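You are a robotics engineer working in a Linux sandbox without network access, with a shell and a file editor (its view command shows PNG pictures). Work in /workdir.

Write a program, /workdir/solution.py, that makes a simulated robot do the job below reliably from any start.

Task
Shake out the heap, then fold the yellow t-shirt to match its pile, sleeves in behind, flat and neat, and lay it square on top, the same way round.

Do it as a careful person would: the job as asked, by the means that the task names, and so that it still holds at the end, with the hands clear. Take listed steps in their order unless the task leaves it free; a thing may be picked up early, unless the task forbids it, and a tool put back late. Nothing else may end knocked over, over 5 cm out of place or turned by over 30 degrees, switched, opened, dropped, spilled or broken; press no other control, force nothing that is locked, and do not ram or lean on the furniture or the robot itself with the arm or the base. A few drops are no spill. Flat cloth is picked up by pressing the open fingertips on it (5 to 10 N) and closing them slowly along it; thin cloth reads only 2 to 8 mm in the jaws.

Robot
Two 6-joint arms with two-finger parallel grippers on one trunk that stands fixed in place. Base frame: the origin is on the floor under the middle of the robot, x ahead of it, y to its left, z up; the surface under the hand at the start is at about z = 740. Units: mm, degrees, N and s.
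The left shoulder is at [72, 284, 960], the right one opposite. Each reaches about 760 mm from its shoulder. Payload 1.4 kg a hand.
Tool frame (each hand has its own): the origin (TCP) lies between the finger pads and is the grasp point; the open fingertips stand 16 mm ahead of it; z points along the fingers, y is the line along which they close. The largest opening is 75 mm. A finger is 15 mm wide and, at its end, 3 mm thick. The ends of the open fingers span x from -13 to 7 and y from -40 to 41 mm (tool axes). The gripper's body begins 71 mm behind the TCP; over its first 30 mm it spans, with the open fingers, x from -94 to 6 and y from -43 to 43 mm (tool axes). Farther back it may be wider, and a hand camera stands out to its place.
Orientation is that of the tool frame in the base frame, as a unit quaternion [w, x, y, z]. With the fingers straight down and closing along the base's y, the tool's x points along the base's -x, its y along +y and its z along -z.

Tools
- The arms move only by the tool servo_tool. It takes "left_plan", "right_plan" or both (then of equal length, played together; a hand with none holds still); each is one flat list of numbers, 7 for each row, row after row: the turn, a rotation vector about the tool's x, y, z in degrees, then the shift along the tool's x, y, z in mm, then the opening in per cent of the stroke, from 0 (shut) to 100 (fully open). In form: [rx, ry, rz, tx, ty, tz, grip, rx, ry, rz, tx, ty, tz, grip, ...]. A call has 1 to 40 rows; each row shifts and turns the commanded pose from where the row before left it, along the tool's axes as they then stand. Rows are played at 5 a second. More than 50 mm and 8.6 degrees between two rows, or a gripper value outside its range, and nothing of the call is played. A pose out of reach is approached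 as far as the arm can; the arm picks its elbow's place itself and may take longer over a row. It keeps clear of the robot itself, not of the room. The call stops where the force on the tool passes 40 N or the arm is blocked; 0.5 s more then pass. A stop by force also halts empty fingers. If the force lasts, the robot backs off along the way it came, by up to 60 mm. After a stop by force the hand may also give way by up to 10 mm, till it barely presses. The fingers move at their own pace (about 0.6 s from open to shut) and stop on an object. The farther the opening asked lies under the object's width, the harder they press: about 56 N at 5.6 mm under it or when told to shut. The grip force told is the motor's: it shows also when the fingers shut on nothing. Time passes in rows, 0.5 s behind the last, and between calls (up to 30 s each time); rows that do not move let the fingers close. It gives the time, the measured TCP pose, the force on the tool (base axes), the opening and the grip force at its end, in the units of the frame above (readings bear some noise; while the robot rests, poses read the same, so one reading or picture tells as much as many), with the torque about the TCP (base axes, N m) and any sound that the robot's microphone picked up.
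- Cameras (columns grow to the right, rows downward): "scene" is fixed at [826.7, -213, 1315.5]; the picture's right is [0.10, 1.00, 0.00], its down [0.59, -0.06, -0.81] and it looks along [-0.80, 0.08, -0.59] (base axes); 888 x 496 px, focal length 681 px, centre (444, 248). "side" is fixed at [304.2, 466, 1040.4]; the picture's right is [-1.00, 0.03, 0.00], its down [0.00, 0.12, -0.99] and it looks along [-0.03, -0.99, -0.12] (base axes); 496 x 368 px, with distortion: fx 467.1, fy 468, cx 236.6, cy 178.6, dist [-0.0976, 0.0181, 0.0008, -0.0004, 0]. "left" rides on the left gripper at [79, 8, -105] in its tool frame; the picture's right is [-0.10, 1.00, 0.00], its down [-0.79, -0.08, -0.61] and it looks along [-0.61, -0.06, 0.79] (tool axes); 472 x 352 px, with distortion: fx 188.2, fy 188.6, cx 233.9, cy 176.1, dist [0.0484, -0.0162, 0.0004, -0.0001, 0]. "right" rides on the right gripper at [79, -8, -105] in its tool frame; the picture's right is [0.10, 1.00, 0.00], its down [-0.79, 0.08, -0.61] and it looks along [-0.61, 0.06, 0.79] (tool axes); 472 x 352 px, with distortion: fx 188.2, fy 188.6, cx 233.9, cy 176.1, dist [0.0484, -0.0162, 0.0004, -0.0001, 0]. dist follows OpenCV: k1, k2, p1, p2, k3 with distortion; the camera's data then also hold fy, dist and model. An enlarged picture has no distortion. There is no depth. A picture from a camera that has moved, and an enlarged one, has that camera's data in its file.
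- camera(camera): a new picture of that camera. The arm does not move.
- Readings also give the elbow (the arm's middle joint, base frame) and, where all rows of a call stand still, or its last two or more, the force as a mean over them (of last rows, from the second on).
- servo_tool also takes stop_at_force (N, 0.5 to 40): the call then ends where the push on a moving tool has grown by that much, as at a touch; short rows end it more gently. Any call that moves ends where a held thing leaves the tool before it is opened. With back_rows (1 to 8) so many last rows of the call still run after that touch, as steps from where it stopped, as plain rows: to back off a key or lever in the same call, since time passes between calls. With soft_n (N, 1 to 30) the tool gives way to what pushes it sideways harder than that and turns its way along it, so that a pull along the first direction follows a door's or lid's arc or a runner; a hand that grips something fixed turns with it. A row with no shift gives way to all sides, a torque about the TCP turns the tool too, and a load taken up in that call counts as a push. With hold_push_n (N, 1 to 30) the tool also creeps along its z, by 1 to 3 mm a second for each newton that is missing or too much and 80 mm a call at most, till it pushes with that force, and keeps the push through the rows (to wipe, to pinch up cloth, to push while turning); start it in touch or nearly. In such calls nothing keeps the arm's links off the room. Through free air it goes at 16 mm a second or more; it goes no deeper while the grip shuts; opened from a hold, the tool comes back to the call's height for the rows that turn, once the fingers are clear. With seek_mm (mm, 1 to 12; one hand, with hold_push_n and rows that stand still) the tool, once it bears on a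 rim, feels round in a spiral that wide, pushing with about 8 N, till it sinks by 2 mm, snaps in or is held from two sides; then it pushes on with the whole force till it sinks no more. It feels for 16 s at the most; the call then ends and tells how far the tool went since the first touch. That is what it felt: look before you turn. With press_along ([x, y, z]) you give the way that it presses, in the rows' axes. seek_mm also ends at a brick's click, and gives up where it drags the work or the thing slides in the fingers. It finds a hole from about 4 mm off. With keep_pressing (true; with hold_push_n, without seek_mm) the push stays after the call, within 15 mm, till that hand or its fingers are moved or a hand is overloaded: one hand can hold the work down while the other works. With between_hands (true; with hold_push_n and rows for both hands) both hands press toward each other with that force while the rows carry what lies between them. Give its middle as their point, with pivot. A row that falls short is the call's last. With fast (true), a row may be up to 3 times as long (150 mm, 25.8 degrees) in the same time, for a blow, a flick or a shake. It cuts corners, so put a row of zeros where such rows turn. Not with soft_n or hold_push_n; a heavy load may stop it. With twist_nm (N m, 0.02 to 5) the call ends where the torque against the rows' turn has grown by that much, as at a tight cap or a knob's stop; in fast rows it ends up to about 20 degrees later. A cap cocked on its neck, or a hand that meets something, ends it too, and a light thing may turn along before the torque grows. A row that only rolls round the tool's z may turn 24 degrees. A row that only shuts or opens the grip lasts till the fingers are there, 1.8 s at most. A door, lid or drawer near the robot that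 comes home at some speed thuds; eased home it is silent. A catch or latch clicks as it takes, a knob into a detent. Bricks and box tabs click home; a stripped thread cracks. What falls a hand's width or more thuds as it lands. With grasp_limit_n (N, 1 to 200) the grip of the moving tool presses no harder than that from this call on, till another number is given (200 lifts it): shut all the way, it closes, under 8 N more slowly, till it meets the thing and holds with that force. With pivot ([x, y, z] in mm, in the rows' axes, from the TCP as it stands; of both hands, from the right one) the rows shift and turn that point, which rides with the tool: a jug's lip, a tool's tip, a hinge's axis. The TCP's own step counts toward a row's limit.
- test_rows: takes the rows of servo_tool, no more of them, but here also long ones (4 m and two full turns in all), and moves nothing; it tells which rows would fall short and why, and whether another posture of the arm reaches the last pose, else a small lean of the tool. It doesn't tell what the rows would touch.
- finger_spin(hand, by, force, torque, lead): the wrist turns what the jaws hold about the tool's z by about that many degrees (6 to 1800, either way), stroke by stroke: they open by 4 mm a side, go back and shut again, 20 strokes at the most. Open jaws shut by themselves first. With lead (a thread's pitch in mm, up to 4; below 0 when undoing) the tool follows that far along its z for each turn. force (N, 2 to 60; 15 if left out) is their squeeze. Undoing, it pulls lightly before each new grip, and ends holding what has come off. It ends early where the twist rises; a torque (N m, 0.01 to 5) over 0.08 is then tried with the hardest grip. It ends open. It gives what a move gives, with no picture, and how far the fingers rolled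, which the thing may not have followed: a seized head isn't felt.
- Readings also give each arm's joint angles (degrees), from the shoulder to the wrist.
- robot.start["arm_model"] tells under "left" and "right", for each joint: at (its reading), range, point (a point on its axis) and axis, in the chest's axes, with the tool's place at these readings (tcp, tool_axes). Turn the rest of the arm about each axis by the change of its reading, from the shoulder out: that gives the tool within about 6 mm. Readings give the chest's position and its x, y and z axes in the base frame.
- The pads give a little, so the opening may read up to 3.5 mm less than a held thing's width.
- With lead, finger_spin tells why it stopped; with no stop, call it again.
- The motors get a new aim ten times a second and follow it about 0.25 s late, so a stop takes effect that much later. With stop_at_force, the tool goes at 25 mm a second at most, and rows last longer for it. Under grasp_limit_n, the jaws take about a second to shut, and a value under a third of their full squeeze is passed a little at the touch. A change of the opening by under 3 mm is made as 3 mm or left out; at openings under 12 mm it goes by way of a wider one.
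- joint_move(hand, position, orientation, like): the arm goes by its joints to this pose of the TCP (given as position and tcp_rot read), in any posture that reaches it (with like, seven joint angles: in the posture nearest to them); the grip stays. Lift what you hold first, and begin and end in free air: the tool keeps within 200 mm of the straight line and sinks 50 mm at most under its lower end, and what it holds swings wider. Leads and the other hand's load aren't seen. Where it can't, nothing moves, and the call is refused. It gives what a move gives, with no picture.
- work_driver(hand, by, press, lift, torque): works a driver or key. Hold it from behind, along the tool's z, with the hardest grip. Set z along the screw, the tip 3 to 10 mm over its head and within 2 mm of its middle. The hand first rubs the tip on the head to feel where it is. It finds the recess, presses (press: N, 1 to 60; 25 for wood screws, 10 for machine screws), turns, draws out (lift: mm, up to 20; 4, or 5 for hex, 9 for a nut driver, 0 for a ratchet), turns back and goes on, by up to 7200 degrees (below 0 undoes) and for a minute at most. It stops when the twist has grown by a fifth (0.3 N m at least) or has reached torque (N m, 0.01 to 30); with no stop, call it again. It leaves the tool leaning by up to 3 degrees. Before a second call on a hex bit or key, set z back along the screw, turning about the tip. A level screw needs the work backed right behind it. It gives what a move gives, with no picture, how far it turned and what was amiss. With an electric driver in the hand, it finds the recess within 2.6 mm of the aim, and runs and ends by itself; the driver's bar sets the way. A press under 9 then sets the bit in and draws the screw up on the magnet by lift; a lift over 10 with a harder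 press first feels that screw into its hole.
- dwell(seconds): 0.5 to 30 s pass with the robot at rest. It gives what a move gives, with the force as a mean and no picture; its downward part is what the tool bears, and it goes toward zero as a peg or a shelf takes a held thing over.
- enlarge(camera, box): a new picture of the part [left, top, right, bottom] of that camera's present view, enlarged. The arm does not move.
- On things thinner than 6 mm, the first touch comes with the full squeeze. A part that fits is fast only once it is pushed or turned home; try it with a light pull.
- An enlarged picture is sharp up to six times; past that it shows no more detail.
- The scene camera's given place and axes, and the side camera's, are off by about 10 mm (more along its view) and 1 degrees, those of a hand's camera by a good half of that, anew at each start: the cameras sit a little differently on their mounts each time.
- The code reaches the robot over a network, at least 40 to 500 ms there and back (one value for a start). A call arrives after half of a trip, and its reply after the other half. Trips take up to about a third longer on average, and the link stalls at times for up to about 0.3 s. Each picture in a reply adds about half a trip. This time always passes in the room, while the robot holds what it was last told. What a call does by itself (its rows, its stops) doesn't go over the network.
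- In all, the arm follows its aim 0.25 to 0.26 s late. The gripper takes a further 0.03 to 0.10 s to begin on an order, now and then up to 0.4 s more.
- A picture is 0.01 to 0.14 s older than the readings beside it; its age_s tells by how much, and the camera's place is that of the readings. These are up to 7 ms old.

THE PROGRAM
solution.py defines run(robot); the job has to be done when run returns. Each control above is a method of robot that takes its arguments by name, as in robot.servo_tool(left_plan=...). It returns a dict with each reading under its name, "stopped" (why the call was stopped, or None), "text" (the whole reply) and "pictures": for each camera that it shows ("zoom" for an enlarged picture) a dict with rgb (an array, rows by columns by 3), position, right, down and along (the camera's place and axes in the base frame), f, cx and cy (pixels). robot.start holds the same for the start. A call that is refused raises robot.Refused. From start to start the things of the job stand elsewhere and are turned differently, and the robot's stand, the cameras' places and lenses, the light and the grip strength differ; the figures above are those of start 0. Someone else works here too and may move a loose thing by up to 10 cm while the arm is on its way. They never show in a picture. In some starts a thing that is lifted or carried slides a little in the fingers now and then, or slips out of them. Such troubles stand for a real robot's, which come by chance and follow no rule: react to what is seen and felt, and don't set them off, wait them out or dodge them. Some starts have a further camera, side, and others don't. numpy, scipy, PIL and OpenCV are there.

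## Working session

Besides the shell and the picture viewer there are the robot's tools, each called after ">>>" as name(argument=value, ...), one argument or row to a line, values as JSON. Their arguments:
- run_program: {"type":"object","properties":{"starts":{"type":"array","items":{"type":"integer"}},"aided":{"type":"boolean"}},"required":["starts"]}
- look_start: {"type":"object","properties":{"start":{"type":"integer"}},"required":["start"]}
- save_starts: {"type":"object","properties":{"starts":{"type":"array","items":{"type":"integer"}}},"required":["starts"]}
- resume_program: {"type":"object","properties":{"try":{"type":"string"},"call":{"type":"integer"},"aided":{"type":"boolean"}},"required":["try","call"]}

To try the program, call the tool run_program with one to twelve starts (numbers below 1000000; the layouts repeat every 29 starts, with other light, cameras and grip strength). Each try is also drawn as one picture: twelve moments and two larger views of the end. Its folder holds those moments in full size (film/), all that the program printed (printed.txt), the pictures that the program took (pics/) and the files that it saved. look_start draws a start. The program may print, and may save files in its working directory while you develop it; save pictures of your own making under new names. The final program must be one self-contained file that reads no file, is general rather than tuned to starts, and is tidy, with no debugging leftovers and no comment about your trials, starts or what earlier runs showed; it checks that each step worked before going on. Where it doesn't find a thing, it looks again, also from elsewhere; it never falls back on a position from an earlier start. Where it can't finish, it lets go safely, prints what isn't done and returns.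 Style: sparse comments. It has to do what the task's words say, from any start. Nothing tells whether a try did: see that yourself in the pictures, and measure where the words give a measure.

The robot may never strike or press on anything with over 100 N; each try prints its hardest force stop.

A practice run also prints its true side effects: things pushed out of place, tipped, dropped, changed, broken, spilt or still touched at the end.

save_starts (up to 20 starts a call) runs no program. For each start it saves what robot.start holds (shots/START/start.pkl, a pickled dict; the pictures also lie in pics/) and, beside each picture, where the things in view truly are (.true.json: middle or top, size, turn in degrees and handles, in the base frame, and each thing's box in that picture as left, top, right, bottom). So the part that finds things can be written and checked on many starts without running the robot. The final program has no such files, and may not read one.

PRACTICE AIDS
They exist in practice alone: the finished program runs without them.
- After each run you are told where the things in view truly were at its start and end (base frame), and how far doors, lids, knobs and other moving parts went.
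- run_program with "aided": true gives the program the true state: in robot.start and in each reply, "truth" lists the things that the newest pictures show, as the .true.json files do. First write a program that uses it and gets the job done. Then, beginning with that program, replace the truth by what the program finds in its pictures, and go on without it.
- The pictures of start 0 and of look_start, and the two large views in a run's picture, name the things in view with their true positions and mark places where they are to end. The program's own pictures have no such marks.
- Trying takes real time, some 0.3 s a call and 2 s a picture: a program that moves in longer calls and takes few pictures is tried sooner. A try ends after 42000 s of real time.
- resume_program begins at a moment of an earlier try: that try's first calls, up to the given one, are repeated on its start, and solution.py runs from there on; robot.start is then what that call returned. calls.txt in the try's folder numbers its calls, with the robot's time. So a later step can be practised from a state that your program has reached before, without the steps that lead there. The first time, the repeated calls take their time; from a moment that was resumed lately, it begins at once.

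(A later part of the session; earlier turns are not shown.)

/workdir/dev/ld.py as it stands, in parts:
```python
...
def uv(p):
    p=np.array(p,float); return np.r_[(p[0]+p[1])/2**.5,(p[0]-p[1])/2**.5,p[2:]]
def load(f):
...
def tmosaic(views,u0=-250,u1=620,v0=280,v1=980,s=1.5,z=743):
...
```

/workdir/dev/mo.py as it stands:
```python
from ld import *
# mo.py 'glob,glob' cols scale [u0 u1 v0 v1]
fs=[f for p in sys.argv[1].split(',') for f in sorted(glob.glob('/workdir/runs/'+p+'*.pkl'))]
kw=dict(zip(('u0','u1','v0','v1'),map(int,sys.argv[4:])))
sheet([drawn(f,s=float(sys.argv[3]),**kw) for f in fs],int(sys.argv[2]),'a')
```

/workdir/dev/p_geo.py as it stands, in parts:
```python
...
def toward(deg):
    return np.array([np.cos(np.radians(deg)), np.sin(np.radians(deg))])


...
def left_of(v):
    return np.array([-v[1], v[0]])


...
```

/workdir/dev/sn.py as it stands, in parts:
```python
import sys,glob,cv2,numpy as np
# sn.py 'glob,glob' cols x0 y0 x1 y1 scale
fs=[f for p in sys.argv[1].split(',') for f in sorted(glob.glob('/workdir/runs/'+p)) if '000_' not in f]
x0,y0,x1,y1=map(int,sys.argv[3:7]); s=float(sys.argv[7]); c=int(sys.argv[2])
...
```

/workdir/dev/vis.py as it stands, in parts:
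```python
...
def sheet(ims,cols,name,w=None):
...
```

```bash
cd /workdir/dev; cat ld.py; python3 mo.py '0*/v*half' 5 1.0 -180 160 360 700
```

```text
import pickle,glob,os,sys
import numpy as np, cv2
from vis import sheet
src=''.join(open('/workdir/dev/'+f).read() for f in ('p_geo.py','p_rig.py','p_see.py','p_hands.py','p_job.py') if os.path.exists('/workdir/dev/'+f))
exec(compile(src,'lib','exec'))
np.set_printoptions(precision=1,suppress=True,linewidth=200)
def tab(u,v,z=740): return np.array([(u+v)/2**.5,(u-v)/2**.5,z])
def uv(p):
    p=np.array(p,float); return np.r_[(p[0]+p[1])/2**.5,(p[0]-p[1])/2**.5,p[2:]]
def load(f):
    d=pickle.load(open(f,'rb'))
    cal={}
    for h,c in d['cal'].items():
        cal[h]=Calibration(h); cal[h].__dict__.update(c)
        if 'gripper' in c: cal[h].clear=ndimage.binary_erosion(~c['gripper'],iterations=4)
    V=[]
    old=cal['right'].x[12]>.2 and 'gripper' in d['cal']['right']
    if old:
        X=pickle.load(open('/workdir/dev/newcal.pkl','rb'))[int(f.split('start')[1].split('/')[0])]
        for h in cal: cal[h].x=X[h]
    for x in d['views']:
        v=View.__new__(View); v.__dict__.update(x); V.append(v)
        if old: cal[v.hand].correct(v)
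        if not hasattr(v,'clear'):
            v.clear=cal[v.hand].clear
    for v in V:
        if getattr(v,'colour',None) is None: v.colour=table_colour([w for w in V if w.hand==v.hand],v.clear) if not any(getattr(w,'colour',None) is not None and w.hand==v.hand for w in V) else [w.colour for w in V if getattr(w,'colour',None) is not None and w.hand==v.hand][0]
    d['views']=V; d['cal']=cal
    return d
def tmosaic(views,u0=-250,u1=620,v0=280,v1=980,s=1.5,z=743):
    # table frame picture: u to the left, v upward (as the robot sees it)
    Vv,U=np.meshgrid(np.arange(v1,v0,-s),np.arange(u1,u0,-s),indexing='ij')
    P=np.stack([(U+Vv)/2**.5,(U-Vv)/2**.5,U*0+z],-1)
    out=np.zeros(U.shape+(3,),np.float32); W=np.zeros(U.shape,np.float32)
    for v in views:
        px=v.project(P).astype(np.float32)
        im=cv2.remap(v.rgb,px[...,0],px[...,1],cv2.INTER_LINEAR).astype(np.float32)
        ok=cv2.remap(v.clear.astype(np.uint8),px[...,0],px[...,1],cv2.INTER_NEAREST)>0
        d=P-v.p; r=np.linalg.norm(d,axis=-1)
        w=ok*((-d[...,2]/r)**2*400/r*(v.K[0,0]/188)**.3)**20
        out+=im*w[...,None]; W+=w
    im=(out/np.maximum(W,1e-30)[...,None]).astype(np.uint8)
    def pt(p):
        q=uv(p); return int((u1-q[0])/s),int((v1-q[1])/s)
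    for u in range(int(np.ceil(u0/100))*100,u1,100):
        c=int((u1-u)/s); im[::6,c:c+1]=(255,255,255); cv2.putText(im,str(u),(c,im.shape[0]-3),0,.4,(255,0,0))
    for v in range(int(np.ceil(v0/100))*100,v1,100):
        r=int((v1-v)/s); im[r:r+1,::6]=(255,255,255); cv2.putText(im,str(v),(0,r),0,.4,(255,0,0))
    return im,pt
def drawn(f,truth=True,**kw):
    d=load(f); im,pt=tmosaic(d['views'],**kw)
    t=d['truth'].get('yellow t-shirt')
    if truth and t and 'own_corners' in t:
        for k,c in enumerate(t['own_corners']+[t['neck']]): cv2.circle(im,pt(c),3,[(255,0,0),(255,0,0),(0,0,255),(0,0,255),(255,0,255)][k],-1)
    cv2.putText(im,f.split('runs/')[-1][:-4],(3,14),0,.5,(255,0,0),1)
    return im

def uvview(img,u0=-250,u1=620,v0=280,v1=980,s=1.5):
    Vv,U=np.meshgrid(np.arange(v1,v0,-s),np.arange(u1,u0,-s),indexing='ij')
    P=(np.stack([(U+Vv)/2**.5,(U-Vv)/2**.5],-1)-ORIGIN)/CELL
    im=cv2.remap(np.clip(img,0,255).astype(np.uint8),P[...,1].astype(np.float32),P[...,0].astype(np.float32),cv2.INTER_LINEAR)
    def pt(p):
        q=uv(p); return int((u1-q[0])/s),int((v1-q[1])/s)
    return im,pt
def edge(m): return m&~ndimage.binary_erosion(m)
def T(u,v): return tab(u,v)[:2]
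```

View /workdir/v/a.jpg

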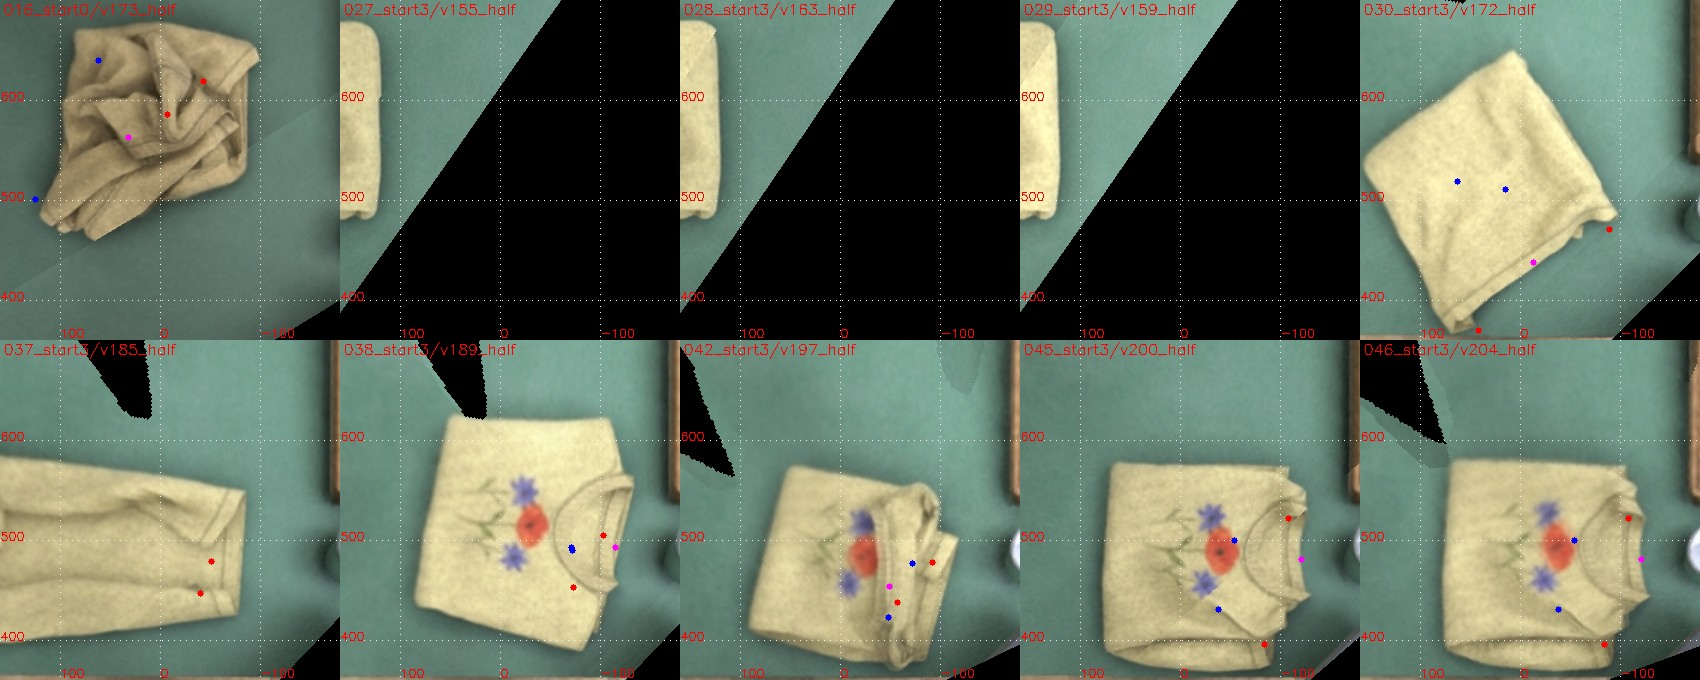

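```bash
cd /workdir/dev; python3 mo.py '055_start6/v*shirt,055_start21/v*shirt' 7 2.6 -160 520 330 930
```

```text
(no output)
```

View /workdir/v/a.jpg

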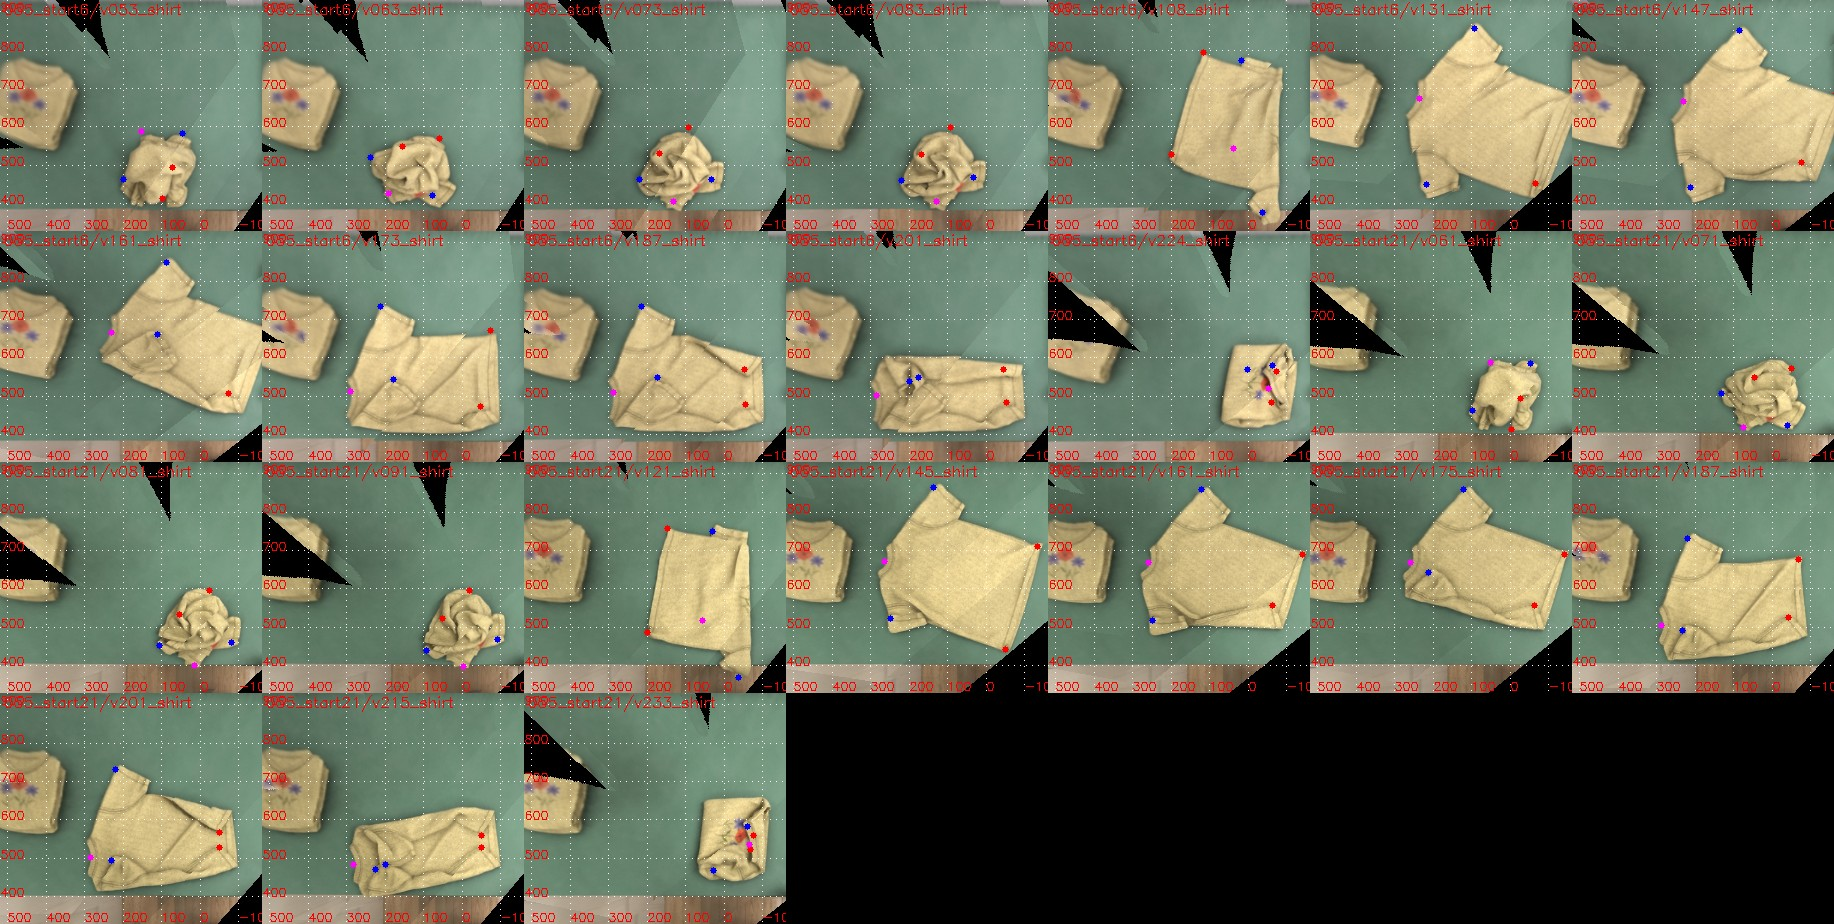

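```bash
cd /workdir/runs; for s in 6 21 5; do echo "---- $s"; awk '/halved/{p=1} p' 055_start$s/log.txt | grep -v "aim\|halved\|behind" | sed 's/real [0-9]* top//; s/ open 0.0 / /' | cut -c1-135; done
```

```text
---- 6
== shirt #224 t=383  797.0 open 0.28
== find #228 t=388  797.0 open 0.28 (414, 668, 104) (421, 660, 107)
    box [-30. 527.] theta 187 [217. 177.] fill 0.91
== find #232 t=393  797.0 open 0.28 (414, 668, 104) (421, 660, 107)
    box [424. 654.] theta 104 [169. 198.] fill 0.94
on pile  #234 t=398.4 r uv [420. 649. 780.] err [18. 10. 60.] F [1. 0. 3.] st [58.  0. 90.]
drawn    #236 t=403.4 r uv [246. 491. 774.] err [17. 24. 55.] F [1. 3. 4.] st [58.  0. 90.]
== find #241 t=410  797.0 open 0.28 (252, 523, 100) (258, 515, 103)
    box [245. 501.] theta 101 [161. 185.] fill 0.96
    push [  1  54 165] [315. 633.] 186.66
   !! call 244 servo_tool stopped: stopped in row 12 (right hand): the force on the tool passed its limit at 42 N (the readings are fro
    FAILED stopped in row 12 (right hand): the force on the tool passed its limit at 42 N (the readings are from after the stop); the c
== find #253 t=432  797.0 open 0.28 (269, 537, 105) (266, 520, 104)
== find #257 t=437  797.0 open 0.28 (269, 537, 105) (266, 520, 104)
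    box [316. 537.] theta 206 [187.  77.] fill 0.85
== find #261 t=441  797.0 open 0.28 (269, 537, 105) (266, 520, 104)
== find #265 t=446  797.0 open 0.28 (269, 537, 105) (266, 520, 104)
    box [256. 511.] theta 196 [192. 172.] fill 0.96
    push [  1  -9 105] [238. 614.] 186.81
   !! call 268 servo_tool stopped: stopped in row 15 (right hand): the force on the tool passed its limit at 40 N (the readings are fro
    FAILED stopped in row 15 (right hand): the force on the tool passed its limit at 40 N (the readings are from after the stop); the c
== find #277 t=468  797.0 open 0.28 (247, 614, 112) (245, 596, 112)
    box [253. 601.] theta 204 [194. 175.] fill 0.92
    push [  2 -27  60] [312. 613.] 187.97
pushed   #280 t=476.2 r uv [198. 626. 743.] err [-7.  0. -3.] F [-1. -1.  0.] st [40. 15. 90.]
== find #285 t=483  797.0 open 0.28 (308, 621, 89) (303, 610, 88)
    box [312. 606.] theta 179 [202. 175.] fill 0.91
    push [ 1 18 45] [308. 651.] 186.86
pushed   #288 t=491.2 r uv [341. 558. 748.] err [-1. -6. -3.] F [-1. -1.  0.] st [ 47. -13. -90.]
== find #293 t=498  797.0 open 0.28 (286, 681, 109) (285, 665, 108)
    box [294. 667.] theta 198 [200. 175.] fill 0.95
    push [  2 -36  30] [324. 671.] 188.0
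pushed   #296 t=506.0 r uv [212. 695. 748.] err [-5. -0. -0.] F [-0. -1.  1.] st [46. 11. 90.]
== find #301 t=513  797.0 open 0.28 (323, 684, 93) (317, 672, 91)
    box [331. 671.] theta 182 [204. 175.] fill 0.95
on pile  #303 t=518.5 r uv [330. 668. 775.] err [16. 10. 47.] F [-1. -2.  5.] st [58.  0. 90.]
drawn    #305 t=522.8 r uv [206. 554. 779.] err [18. 19. 52.] F [2. 2. 7.] st [58.  0. 90.]
== find #310 t=530  797.0 open 0.28 (202, 572, 93) (195, 560, 92)
    box [192. 550.] theta 91 [177. 197.] fill 0.94
== find #314 t=535  797.0 open 0.28 (202, 572, 93) (195, 560, 92)
    box [-29. 526.] theta 184 [214. 181.] fill 0.90
pressed  #318 t=541.8 l uv [ 52. 458. 751.] err [-10.   7.  29.] F [ 1. -8. 13.] open 44.0 st [ 41.   4. -16.]
pressed  #318 t=541.8 r uv [ 23. 612. 750.] err [ 1. -1. 21.] F [0. 1. 7.] open 28.0 st [-11.  -1.  42.]
closed   #319 t=543.6 l uv [ 28. 472. 751.] err [-9. 24. 33.] F [1. 1. 6.] open 2.0 st [ 41.   4. -16.]
closed   #319 t=543.6 r uv [ 19. 611. 749.] err [ 9.  0. 22.] F [2. 2. 9.] open 2.5 st [-11.  -1.  42.]
pinched  #320 t=544.8 l uv [ 36. 462. 752.] err [-3. -3. -8.] F [ 0. -1.  1.] open 2.0 st [ 42.   4. -16.]
pinched  #320 t=544.8 r uv [ 14. 606. 755.] err [ 3. -7. -2.] F [1. 1. 1.] open 2.5 st [-12.  -1.  42.]
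    held at [-84. -61.] [ 70. -45.]
GAVE UP the arms would come too close
END 553.3 home [425. 654.] pile [192. 550.] 12.426702499389648
---- 21
== shirt #233 t=311  803.0 open 0.27
== find #237 t=314  803.0 open 0.27 (436, 671, 93) (441, 665, 96)
    box [-25. 552.] theta 184 [213. 170.] fill 0.94
== find #241 t=318  803.0 open 0.27 (436, 671, 93) (441, 665, 96)
    box [432. 664.] theta 93 [162. 191.] fill 0.94
on pile  #243 t=322.1 r uv [418. 654. 776.] err [20. 14. 54.] F [-0.  0.  4.] st [58. -0. 90.]
drawn    #245 t=326.5 r uv [244. 503. 771.] err [23. 27. 50.] F [2. 2. 4.] st [58. -0. 90.]
== find #250 t=332  803.0 open 0.27 (265, 525, 92) (269, 520, 95)
    box [261. 522.] theta 92 [164. 190.] fill 0.95
    push [ 0 45 30] [253. 551.] 105.09
pushed   #253 t=338.5 r uv [323. 461. 745.] err [-1. -1.  1.] F [ 0. -1.  0.] st [ 41. -24. -90.]
== find #258 t=344  803.0 open 0.27 (255, 555, 103) (260, 548, 106)
    box [252. 551.] theta 104 [163. 188.] fill 0.95
    push [  1  54 150] [319. 672.] 181.85
pushed   #261 t=353.5 r uv [374. 581. 743.] err [-0. -2.  0.] F [-1. -1.  1.] st [ 51.  -8. -90.]
== find #266 t=359  803.0 open 0.27 (330, 668, 175) (337, 672, 177)
    box [331. 668.] theta 177 [163. 179.] fill 0.96
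    push [ 1 45 15] [329. 682.] 183.61
pushed   #269 t=365.7 r uv [381. 597. 747.] err [ 2. -2.  3.] F [-2. -1.  1.] st [ 53.  -7. -90.]
== find #274 t=371  803.0 open 0.27 (331, 680, 181) (337, 683, 183)
    box [331. 681.] theta 183 [163. 178.] fill 0.96
on pile  #276 t=375.5 r uv [331. 681. 775.] err [19. 16. 49.] F [-3. -0.  8.] st [58. -0. 90.]
drawn    #278 t=379.1 r uv [213. 570. 779.] err [23. 26. 54.] F [1. 1. 7.] st [58. -0. 90.]
== find #283 t=384  803.0 open 0.27 (212, 570, 181) (220, 573, 182)
    box [213. 571.] theta 180 [165. 182.] fill 0.96
== find #287 t=388  803.0 open 0.27 (212, 570, 181) (220, 573, 182)
    box [-25. 551.] theta 184 [213. 171.] fill 0.94
pressed  #291 t=392.9 l uv [ 51. 485. 755.] err [-9. 20. 33.] F [-0.  1.  4.] open 37.7 st [ 48.  11. -20.]
pressed  #291 t=392.9 r uv [ 37. 634. 746.] err [ 3.  1. 18.] F [-0. -1.  5.] open 44.2 st [-8. -3. 42.]
closed   #292 t=394.3 l uv [ 34. 488. 756.] err [-6. 23. 37.] F [-1.  1.  4.] open 4.1 st [ 48.  11. -20.]
closed   #292 t=394.3 r uv [ 23. 630. 747.] err [10.  2. 22.] F [ 2.  0. 10.] open 5.8 st [-8. -3. 42.]
pinched  #293 t=395.1 l uv [ 39. 480. 764.] err [ 0. -1.  3.] F [ 1. -3.  0.] open 4.1 st [ 48.  11. -20.]
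pinched  #293 t=395.1 r uv [ 19. 626. 752.] err [ 3. -5. -3.] F [ 1. -0.  0.] open 5.8 st [-8. -3. 42.]
    held at [-86. -56.] [ 66. -47.]
laid     #294 t=399.2 l uv [270. 493. 802.] err [-6.  2.  7.] F [-0. -3.  0.] open 3.7 st [46.  0. -9.]
laid     #294 t=399.2 r uv [261. 647. 798.] err [-5.  0.  4.] F [-2. -2.  0.] open 5.4 st [21. 12. 58.]
== find #301 t=406  827.0 open 0.3 (268, 569, 176) (226, 573, 182)
    box [226. 576.] theta 180 [211. 244.] fill 0.89
    push [  1 -54 165] [344. 670.] 93.9
   !! call 304 servo_tool stopped: stopped in row 8 (right hand): the force on the tool passed its limit at 40 N (the readings are from
    FAILED stopped in row 8 (right hand): the force on the tool passed its limit at 40 N (the readings are from after the stop); the co
== find #313 t=423  827.0 open 0.3 (290, 601, 158) (237, 606, 161)
    box [274. 635.] theta 129 [163. 258.] fill 0.86
== find #317 t=426  827.0 open 0.3 (290, 601, 158) (237, 606, 161)
    box [271. 634.] theta 131 [165. 256.] fill 0.86
    push [  1 -54  75] [343. 651.] 91.69
pushed   #320 t=434.1 r uv [256. 709. 761.] err [ 5.  9. 26.] F [-3. -3.  4.] st [49.  9. 90.]
== find #325 t=439  827.0 open 0.3 (356, 601, 111) (320, 638, 114)
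    box [352. 632.] theta 119 [221. 239.] fill 0.85
    push [  1 -45  15] [366. 637.] 112.77
pushed   #328 t=446.3 r uv [269. 643. 745.] err [-4. -4. -3.] F [ 0.  0. -0.] st [47.  5. 90.]
== find #333 t=452  827.0 open 0.3 (392, 614, 104) (360, 655, 108)
    box [393. 643.] theta 111 [224. 239.] fill 0.84
END 451.7 home [334. 653.] pile [393. 643.] -20.18897247314453
---- 5
== shirt #200 t=274  800.0 open 0.28
== find #204 t=278  800.0 open 0.28 (455, 604, 89) (460, 599, 91)
    box [-38. 597.] theta 196 [211. 166.] fill 0.95
== find #208 t=282  800.0 open 0.28 (455, 604, 89) (460, 599, 91)
    box [456. 589.] theta 90 [160. 191.] fill 0.94
on pile  #210 t=287.0 r uv [456. 587. 777.] err [21.  9. 56.] F [ 0. -0.  2.] st [58.  0. 90.]
drawn    #212 t=291.6 r uv [237. 549. 772.] err [25. 14. 52.] F [2. 1. 4.] st [58.  0. 90.]
== find #217 t=297  800.0 open 0.28 (240, 567, 95) (245, 561, 97)
    box [238. 554.] theta 95 [160. 188.] fill 0.95
    push [ 0 36 60] [217. 610.] 115.72
pushed   #220 t=305.1 r uv [294. 533. 748.] err [-1. -3.  6.] F [-1. -0.  0.] st [ 42. -23. -90.]
== find #225 t=311  800.0 open 0.28 (216, 628, 115) (222, 619, 118)
    box [216. 616.] theta 115 [160. 185.] fill 0.95
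    push [  1  54 135] [262. 735.] 185.7
pushed   #228 t=321.3 r uv [322. 648. 744.] err [-2. -5.  4.] F [-1. -1.  1.] st [ 51.  -8. -90.]
== find #233 t=327  800.0 open 0.28 (274, 744, 178) (281, 747, 180)
    box [278. 735.] theta 180 [161. 177.] fill 0.96
    push [ 2 54 30] [307. 744.] 195.66
pushed   #236 t=334.7 r uv [221. 663. 743.] err [-3. -2.  4.] F [ 0. -1.  0.] st [44. 10. 90.]
== find #241 t=341  800.0 open 0.28 (288, 750, 183) (295, 753, 185)
    box [292. 741.] theta 185 [161. 176.] fill 0.96
    push [ 2 36 30] [321. 749.] 195.12
pushed   #244 t=348.1 r uv [227. 687. 744.] err [-5. -3.  3.] F [-0. -2.  0.] st [47.  8. 90.]
== find #249 t=354  800.0 open 0.28 (312, 750, 193) (320, 755, 195)
    box [314. 743.] theta 195 [162. 175.] fill 0.96
on pile  #251 t=359.3 r uv [312. 739. 777.] err [14. 13. 52.] F [0. 1. 3.] st [58.  0. 90.]
drawn    #253 t=362.8 r uv [189. 660. 779.] err [20. 20. 54.] F [2. 1. 6.] st [58.  0. 90.]
== find #258 t=369  800.0 open 0.28 (190, 670, 197) (199, 676, 198)
    box [192. 663.] theta 197 [164. 176.] fill 0.96
== find #262 t=373  800.0 open 0.28 (190, 670, 197) (199, 676, 198)
    box [-38. 597.] theta 196 [211. 166.] fill 0.94
pressed  #266 t=379.3 l uv [ 59. 530. 754.] err [-5. 14. 32.] F [-0.  2.  2.] open 36.4 st [ 64.   4. -11.]
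pressed  #266 t=379.3 r uv [ -2. 693. 746.] err [ 2.  1. 20.] F [1. 1. 9.] open 34.2 st [-4. -6. 46.]
closed   #267 t=380.8 l uv [ 36. 528. 758.] err [-6. 16. 39.] F [-1.  1.  2.] open 6.3 st [ 64.   4. -11.]
closed   #267 t=380.8 r uv [-10. 687. 748.] err [ 8.  2. 25.] F [-1. -3.  7.] open 5.3 st [-4. -6. 46.]
pinched  #268 t=381.7 l uv [ 39. 530. 767.] err [-4.  0.  6.] F [ 2. -3.  1.] open 6.1 st [ 64.   4. -11.]
pinched  #268 t=381.7 r uv [-12. 686. 761.] err [ 3. -4.  6.] F [ 0. -3. -1.] open 5.3 st [-4. -6. 46.]
    held at [-84. -56.] [ 72. -45.]
laid     #269 t=385.9 l uv [265. 588. 808.] err [-11.   1.   9.] F [ 1. -0.  0.] open 5.1 st [70. -0.  6.]
laid     #269 t=385.9 r uv [213. 752. 799.] err [-5. -6.  2.] F [-1. -3.  1.] open 5.1 st [30.  0. 66.]
== find #276 t=394  809.0 open 0.32 (253, 692, 197) (218, 680, 198)
    box [207. 670.] theta 197 [218. 254.] fill 0.87
    push [  2 -54  60] [265. 663.] 165.39
pushed   #279 t=401.7 r uv [178. 742. 745.] err [-4. -1.  6.] F [ 0. -0.  0.] st [48. 13. 90.]
== find #284 t=408  810.0 open 0.32 (312, 667, 169) (274, 678, 170)
    box [269. 674.] theta 167 [214. 253.] fill 0.84
    push [  2  -9 150] [409. 620.] 153.56
pushed   #287 t=416.8 r uv [320. 681. 749.] err [-4.  2.  8.] F [-2. -1.  1.] st [53.  7. 90.]
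== find #292 t=423  810.0 open 0.33 (426, 585, 142) (399, 602, 143)
    box [398. 614.] theta 147 [211. 251.] fill 0.87
    push [  1 -54  75] [462. 650.] 107.9
pushed   #295 t=432.0 r uv [363. 678. 749.] err [-1. -3.  7.] F [-2. -1.  0.] st [ 56.   1. -90.]
== find #300 t=438  810.0 open 0.32 (476, 614, 104) (465, 648, 105)
    box [484. 642.] theta 112 [209. 243.] fill 0.83
END 437.7 home [456. 588.] pile [484. 642.] -21.63088607788086
```

```bash
cd /workdir/dev; for e in 46 47 48 50 51 52; do echo "#### e$e"; cat e$e.py | grep -v "^$" | cut -c1-170 | head -40; done 2>/dev/null | head -120; for r in 046 047 048 049 050 051 052; do echo "-- $r"; grep -E "laid|true|truth|pile|held|pinched" ../runs/${r}_start3/log.txt | cut -c1-150 | tail -7; done
```

```text
#### e46
def run(robot):
    g, more = begin(robot)
    g.level = 41.0
    pack = boxed(g, "half", T(-25, 480), 22, -g.along)
    pick = pack.moved(T(35, 510), wrap(H(1, 1.1) - heading(pack.collar)))
    g.shove(pack, pick, 16)
    home = pile = boxed(g, "pile", g.pile.middle, g.level)
    goal = pile.moved(T(285, 465), wrap(H(1, 6) - heading(pile.collar)))
    for _ in range(3):
        g.draw_pile(pile, goal)
        pile = boxed(g, "pile", goal.middle, g.level)
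        if np.linalg.norm(pile.middle - goal.middle) < 22 and abs(pile.turn_to(goal)) < 14:
            break
    pack = boxed(g, "pack", pick.middle, 22, pick.collar)
    checkpoint(g, home=home.__dict__, pile=pile.__dict__, pack=pack.__dict__)
    if FAKE:
        pile, pack = goal, pick
        pack.mask = inside([pack.place(a * 90, b * 98) for a, b in ((1, 1), (1, -1), (-1, -1), (-1, 1))])
    g.mask, g.cloth = pack.mask, GRID[pack.mask]
    base = Hands.note
    def shots(g, tag, *what):
        base(g, tag, *what)
        if tag in ("hung", "over", "laid", "pinched"):
            g.robot.camera(camera="scene")
            g.robot.camera(camera="side")
    Hands.note = shots
    g.lay_onto(pack, pile)
    boxed(g, "stack", pile.middle, 55, pile.collar)
    checkpoint(g, home=home.__dict__, pile=pile.__dict__, pack=pack.__dict__)
    g.push_pile(pile, home)
    boxed(g, "stack2", home.middle, 55, home.collar)
#### e47
def run(robot):
    g, more = begin(robot)
    g.level = 41.0
    pile, pack = unbox(more["pile"]), unbox(more["pack"])
    g.mask, g.cloth = pack.mask, GRID[pack.mask]
    g.lay_onto(pack, pile)
    boxed(g, "stack", pile.middle, 55, pile.collar)
    checkpoint(g, **more)
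#### e48
def run(robot):
    g, more = begin(robot)
    g.level = 41.0
    home = pile = boxed(g, "pile", g.pile.middle, g.level)
    g.draw_pile(pile, T(250, 470))
    pile = boxed(g, "pile", T(250, 470), g.level) if not FAKE else pile.moved(T(250, 470), 0)
    checkpoint(g, home=home.__dict__, pile=pile.__dict__)
    for xy, turn, extra in ((T(230, 600), 0, 25), (T(250, 470), 45, 25), (T(230, 600), 45, 45)):
        g.slide(pile.middle, xy, -turn, g.level, extra)
        pile = boxed(g, "pile", xy, g.level) if not FAKE else pile.moved(xy, 0)
#### e50
def run(robot):
    g, more = begin(robot)
    g.level = 41.0
    home, pile = unbox(more["home"]), unbox(more["pile"])
    see = lambda xy, turn=0: boxed(g, "pile", xy, g.level) if not FAKE else pile.moved(xy, turn)
    g.draw_pile(pile, T(230, 475))
    pile = see(T(230, 475))
    turn = wrap(heading(-g.along) - heading(pile.collar))
    pile = see(g.swing_pile(pile, turn, g.along), turn)
    g.draw_pile(pile, T(235, 470))
    pile = see(T(235, 470))
    pack = boxed(g, "pack", T(-25, 471), 22, -g.along)
    checkpoint(g, home=home.__dict__, pile=pile.__dict__, pack=pack.__dict__)
    if FAKE:
        pack = pile.moved(T(-25, 471), 0)
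        pack.mask = inside([pack.place(a * 90, b * 98) for a, b in ((1, 1), (1, -1), (-1, -1), (-1, 1))])
    g.mask, g.cloth = pack.mask, GRID[pack.mask]
    g.draw_onto(pack, pile)
    boxed(g, "stack", pile.middle, 55, pile.collar)
    checkpoint(g, home=home.__dict__, pile=pile.__dict__, pack=pack.__dict__)
    if FAKE:
        pile = see(g.swing_pile(pile, pile.turn_to(home), g.into), pile.turn_to(home))
        g.push_pile(pile, home)
#### e51
def run(robot):
    g, more = begin(robot)
    g.level = 41.0
    home, pile, pack = unbox(more["home"]), unbox(more["pile"]), unbox(more["pack"])
    g.mask, g.cloth = pack.mask, GRID[pack.mask]
    goal = pack.moved(pile.middle, 8)
    g.draw_onto(pack, goal)
    top = boxed(g, "stack", pile.middle, 55, goal.collar)
    checkpoint(g, home=home.__dict__, pile=pile.__dict__, pack=goal.__dict__)
    g.slide(pile.middle, pile.middle, 1.08 * goal.turn_to(pile), g.level + 10)
    top = boxed(g, "stack", pile.middle, 55, pile.collar)
    checkpoint(g, home=home.__dict__, pile=pile.__dict__, pack=goal.__dict__)
#### e52
def state(g, tag):
    g.robot.camera(camera="right")
    p = g.position("right")
    out = []
    for t in g.robot.both:
        k = toward(t["yaw"] + 90)
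        d = p[:2] - np.array(t["centre"][:2])
        out.append((uv(t["centre"]).round().tolist(), round(wrap(-45 - t["yaw"])), t["tilt"], (round(d @ left_of(k)), round(d @ k))))
    say(tag, "#%d" % g.robot.n, uv(p), "err", uv(g.reading("right")[0] - g.command["right"][0]), out)
def barrow(g, pile, turn, inward, lever, radius, width, steps):
    sides = [(s * pile.across, *pile.size) for s in (1, -1)] + [(s * pile.collar, *pile.size[::-1]) for s in (1, -1)]
    normal, depth, length = max(sides, key=lambda side: side[0] @ inward)
    points = []
    for done in np.linspace(0, turn, steps + 1):
        middle = pile.middle + radius * 2 * np.sin(np.radians(abs(done) / 2)) * toward(heading(normal) + done / 2)
        facing = toward(heading(normal) + done)
        points.append((middle - (depth / 2 + 2) * facing - np.sign(turn) * lever * left_of(facing), facing))
    def pose(xy, facing, short, height):
        out = xy - BASE["right"][:2]
        R = tool_axes(heading(facing) + 90, 22 * facing + unit(out) * np.interp(np.linalg.norm(out), [500, 700], [0, 32]))
        p = at(xy - short * facing, height + width * 0.375 * abs(R[2, 1]))
        return p, stance_of("right", p, R), width
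    g.rise("right")
    g.go(right=[pose(*points[0], 35, 120), pose(*points[0], 24, 30)])
    g.go(speed=16, right=[pose(*points[0], 22, 8)])
    lag = (g.position("right") - g.target("right")[0])
    state(g, "behind")
    for xy, facing in points:
        g.go(speed=14, turn=5, right=[pose(xy - lag[:2], facing, 0, 9 - lag[2])])
        state(g, "step")
-- 046
== pile #233 t=283 top 779.0 open 0.31
== pile #233 [284. 473.] theta 86 [162. 189.] fill 0.95
pinched  #244 t=295.1 l uv [ 24. 393. 761.] err [1. 2. 2.] F [ 0. -1.  0.] open 3.7 st [33. -6. 25.]
pinched  #244 t=295.1 r uv [-56. 520. 756.] err [ 1. -7. -1.] F [-1.  0. -0.] open 6.3 st [-6. 21. 49.]
    held at [ 85. -76.] [-72. -66.]
laid     #253 t=307.3 l uv [357. 387. 802.] err [-3.  5.  7.] F [-1.  1.  1.] open 3.3 st [ 50.   0. 100.]
laid     #253 t=307.3 r uv [208. 419. 801.] err [4. 4. 6.] F [-1.  0. -0.] open 5.9 st [ 17.  11. 108.]
-- 047
pinched  #244 t=295.7 l uv [ 22. 396. 763.] err [0. 2. 4.] F [ 0. -0.  0.] open 3.3 st [33. -6. 25.]
pinched  #244 t=295.7 r uv [-55. 519. 757.] err [ 1. -7.  0.] F [-1. -1.  0.] open 7.0 st [-6. 21. 49.]
    held at [ 84. -75.] [-71. -65.]
laid     #245 t=298.6 l uv [357. 388. 801.] err [-1.  3.  5.] F [-1.  0.  1.] open 3.0 st [ 50.   0. 100.]
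laid     #245 t=298.6 r uv [211. 420. 803.] err [6. 4. 8.] F [ 0.  1. -0.] open 6.7 st [ 17.  11. 108.]
-- 048
== pile #204 [512. 551.] theta 90 [158. 194.] fill 0.95
== pile #213 t=253 top 784.0 open 0.3
== pile #213 [508. 550.] theta 87 [158. 192.] fill 0.94
== pile #222 t=266 top 784.0 open 0.3
== pile #222 [511. 554.] theta 90 [160. 188.] fill 0.95
== pile #231 t=280 top 784.0 open 0.3
== pile #231 [509. 549.] theta 90 [158. 191.] fill 0.95
-- 049
== pile #212 [286. 494.] theta 90 [161. 190.] fill 0.94
== pile #221 t=265 top 784.0 open 0.3
== pile #221 [235. 604.] theta 90 [161. 192.] fill 0.95
== pile #230 t=277 top 784.0 open 0.3
== pile #230 [256. 483.] theta 117 [161. 185.] fill 0.96
== pile #239 t=288 top 784.0 open 0.3
== pile #239 [225. 592.] theta 138 [162. 184.] fill 0.96
-- 050
== pile #229 [310. 516.] theta 117 [ 85. 185.] fill 0.86
on pile  #231 t=286.1 r uv [294. 506. 773.] err [19. 11. 42.] F [0. 0. 5.] open 0.0 st [58. -0. 90.]
== pile #238 t=294 top 784.0 open 0.3
== pile #238 [197. 453.] theta 110 [167. 192.] fill 0.95
pinched  #248 t=305.8 l uv [ 42. 401. 763.] err [1. 2. 4.] F [ 1. -3. -1.] open 8.5 st [ 33.  -1. -15.]
pinched  #248 t=305.8 r uv [ 45. 544. 752.] err [ 1. -7. -5.] F [0. 0. 0.] open 4.8 st [-17.   8.  46.]
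    held at [-75. -64.] [ 71. -66.]
-- 051
pinched  #248 t=305.7 l uv [ 42. 400. 760.] err [1. 1. 1.] F [-0.  1. -0.] open 7.8 st [ 33.  -1. -15.]
pinched  #248 t=305.7 r uv [ 45. 545. 753.] err [ 2. -6. -4.] F [ 0.  0. -0.] open 4.4 st [-17.   8.  46.]
    held at [-76. -64.] [ 72. -67.]
laid     #249 t=309.8 l uv [252. 372. 798.] err [-3.  5.  3.] F [0. 1. 1.] open 7.8 st [42.  0. -2.]
laid     #249 t=309.8 r uv [274. 520. 801.] err [-6. -1.  6.] F [-3. -2.  1.] open 4.4 st [ 6.  9. 62.]
-- 052
== pile #264 t=317 top 784.0 open 0.3
== pile #264 [255. 562.] theta 182 [173. 180.] fill 0.92
on pile  #266 t=321.9 r uv [242. 553. 770.] err [17. 13. 39.] F [0. 0. 4.] open 0.0 st [58. -0. 90.]
== pile #273 t=330 top 784.0 open 0.3
== pile #273 [230. 475.] theta 180 [170. 180.] fill 0.96
== pile #297 t=352 top 784.0 open 0.3
== pile #297 [366. 610.] theta 100 [180. 194.] fill 0.95
```

```bash
cd /workdir/dev; cat > tp.py <<'E'
from ld import *
# tp.py 'glob,glob' cols height [half] [scale]: top views centred on the true pile or shirt
fs=[f for p in sys.argv[1].split(',') for f in sorted(glob.glob('/workdir/runs/'+p+'*.pkl'))]
ims=[]; h=int(sys.argv[4]) if len(sys.argv)>4 else 170; s=float(sys.argv[5]) if len(sys.argv)>5 else 1
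for f in fs:
    d=load(f); t=d['truth'].get('yellow t-shirt')
    c=uv(t['centre']).round()
    im,pt=tmosaic(d['views'],int(c[0]-h),int(c[0]+h),int(c[1]-h),int(c[1]+h),s,740+float(sys.argv[3]))
    if d['pile']:
        k=toward(d['pile']['yaw']+90); P=np.array(d['pile']['centre'][:2])
        cv2.polylines(im,[np.array([pt(P+k*a*99.5+left_of(k)*b*90) for a,b in((1,1),(1,-1),(-1,-1),(-1,1))])],True,(0,0,255))
    cv2.polylines(im,[np.array([pt(p) for p in t['corners']])],True,(255,0,0))
    for k,c in enumerate(t['own_corners']+[t['neck']]): cv2.circle(im,pt(c),3,[(255,0,0),(255,0,0),(0,0,255),(0,0,255),(255,0,255)][k],-1)
    cv2.putText(im,f.split('runs/')[-1][:-4],(3,14),0,.5,(255,0,0),1)
    cv2.putText(im,'%s top %s'%(t['size'],t['top_z']),(3,30),0,.45,(255,255,255),1)
    ims.append(im)
sheet(ims,int(sys.argv[2]),'a')
E
python3 tp.py '04[67]_start3/v*stack,05[12]_start3/v*stack,052_start3/v297,055_start3/v274,055_start5/v276,055_start21/v301' 5 50; grep -n "laid\|stack" ../runs/052_start3/log.txt | cut -c1-200; python3 -c "
import pickle;d=pickle.load(open('../runs/055_start3/v274_find.pkl','rb'));print(d['truth']['yellow t-shirt'],d['pile'])"
```

```text
{'name': 'yellow t-shirt', 'centre': [518.0, -229.0, 783.0], 'corners': [[410.0, -225.0, 748.0], [538.0, -347.0, 762.0], [634.0, -226.0, 804.0], [497.0, -108.0, 792.0]], 'top_z': 810.0, 'own_corners': [[504.0, -308.0, 747.0], [483.0, -243.0, 774.0], [454.0, -211.0, 791.0], [531.0, -250.0, 789.0]], 'lies_open': 0.27, 'neck': [466.0, -292.0, 742.0]} {'name': 'folded yellow t-shirt', 'centre': [574.0, -170.0, 770.0], 'size': [180.0, 199.0, 20.0], 'yaw': 143.0, 'tilt': 0, 'foot_top_z': [760.0, 781.0]}Traceback (most recent call last):
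  File "/workdir/dev/tp.py", line 15, in <module>
    cv2.putText(im,'%s top %s'%(t['size'],t['top_z']),(3,30),0,.45,(255,255,255),1)
                                ~^^^^^^^^
KeyError: 'size'
```

```bash
cd /workdir/dev; sed -i "s/(t\['size'\],t\['top_z'\])/(t['lies_open'],t['top_z'])/" tp.py; python3 tp.py '04[67]_start3/v*stack,05[12]_start3/v*stack,052_start3/v297,055_start3/v274,055_start5/v276,055_start21/v301' 5 50;  cut -c1-200 ../runs/052_start3/log.txt | tail -22
```

```text
step #257 [304. 443. 750.] err [ 1. -4.  5.] [([257.0, 532.0, 750.0], 167, 0, (-76, -66)), ([249.0, 536.0, 770.0], 170, 0, (-82, -71))]
step #259 [328. 474. 750.] err [ 3. -5.  4.] [([257.0, 549.0, 750.0], 179, 0, (-74, -72)), ([247.0, 554.0, 770.0], -178, 0, (-83, -77))]
   PILE [([247.0, 554.0, 770.0], 133.0, 0), ([257.0, 549.0, 750.0], 136.0, 0)]
== pile #264 t=317 top 784.0 open 0.3
== pile #264 [255. 562.] theta 182 [173. 180.] fill 0.92
on pile  #266 t=321.9 r uv [242. 553. 770.] err [17. 13. 39.] F [0. 0. 4.] open 0.0 st [58. -0. 90.]
drawn    #268 t=324.8 r uv [212. 455. 769.] err [18. 22. 37.] F [1. 1. 3.] open 0.0 st [58. -0. 90.]
   PILE [([223.0, 467.0, 770.0], 135.0, 0), ([232.0, 462.0, 750.0], 138.0, 0)]
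== pile #273 t=330 top 784.0 open 0.3
== pile #273 [230. 475.] theta 180 [170. 180.] fill 0.96
behind #276 [196. 365. 754.] err [ 4. -1.  6.] [([232.0, 462.0, 750.0], 177, 0, (-99, 31)), ([223.0, 467.0, 770.0], -180, 0, (-102, 27))]
step #278 [192. 388. 748.] err [ 4. -1.  5.] [([232.0, 470.0, 750.0], 176, 0, (-84, 34)), ([225.0, 475.0, 770.0], 177, 0, (-89, 28))]
step #280 [176. 426. 743.] err [ 4. -3. -1.] [([238.0, 496.0, 750.0], 165, 0, (-84, 41)), ([232.0, 505.0, 770.0], 166, 0, (-90, 35))]
step #282 [166. 467. 744.] err [-1. -4.  1.] [([245.0, 518.0, 750.0], 155, 0, (-80, 50)), ([242.0, 530.0, 770.0], 155, 0, (-89, 42))]
step #284 [170. 510. 746.] err [-0. -4.  3.] [([262.0, 535.0, 750.0], 144, 0, (-74, 59)), ([260.0, 556.0, 770.0], 143, 0, (-91, 44))]
step #286 [184. 551. 745.] err [ 1. -3.  2.] [([283.0, 554.0, 750.0], 132, 0, (-76, 63)), ([284.0, 576.0, 770.0], 132, 0, (-91, 48))]
step #288 [205. 588. 747.] err [-0. -2.  3.] [([304.0, 573.0, 750.0], 121, 0, (-77, 64)), ([310.0, 592.0, 770.0], 120, 0, (-94, 50))]
step #290 [234. 618. 748.] err [-0. -3.  3.] [([330.0, 585.0, 750.0], 111, 0, (-78, 65)), ([340.0, 600.0, 770.0], 110, 0, (-94, 53))]
step #292 [269. 642. 750.] err [ 0. -2.  3.] [([359.0, 595.0, 750.0], 100, 0, (-80, 63)), ([371.0, 606.0, 770.0], 100, 0, (-94, 54))]
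   PILE [([371.0, 606.0, 770.0], -145.0, 0), ([359.0, 595.0, 750.0], -145.0, 0)]
== pile #297 t=352 top 784.0 open 0.3
== pile #297 [366. 610.] theta 100 [180. 194.] fill 0.95
```

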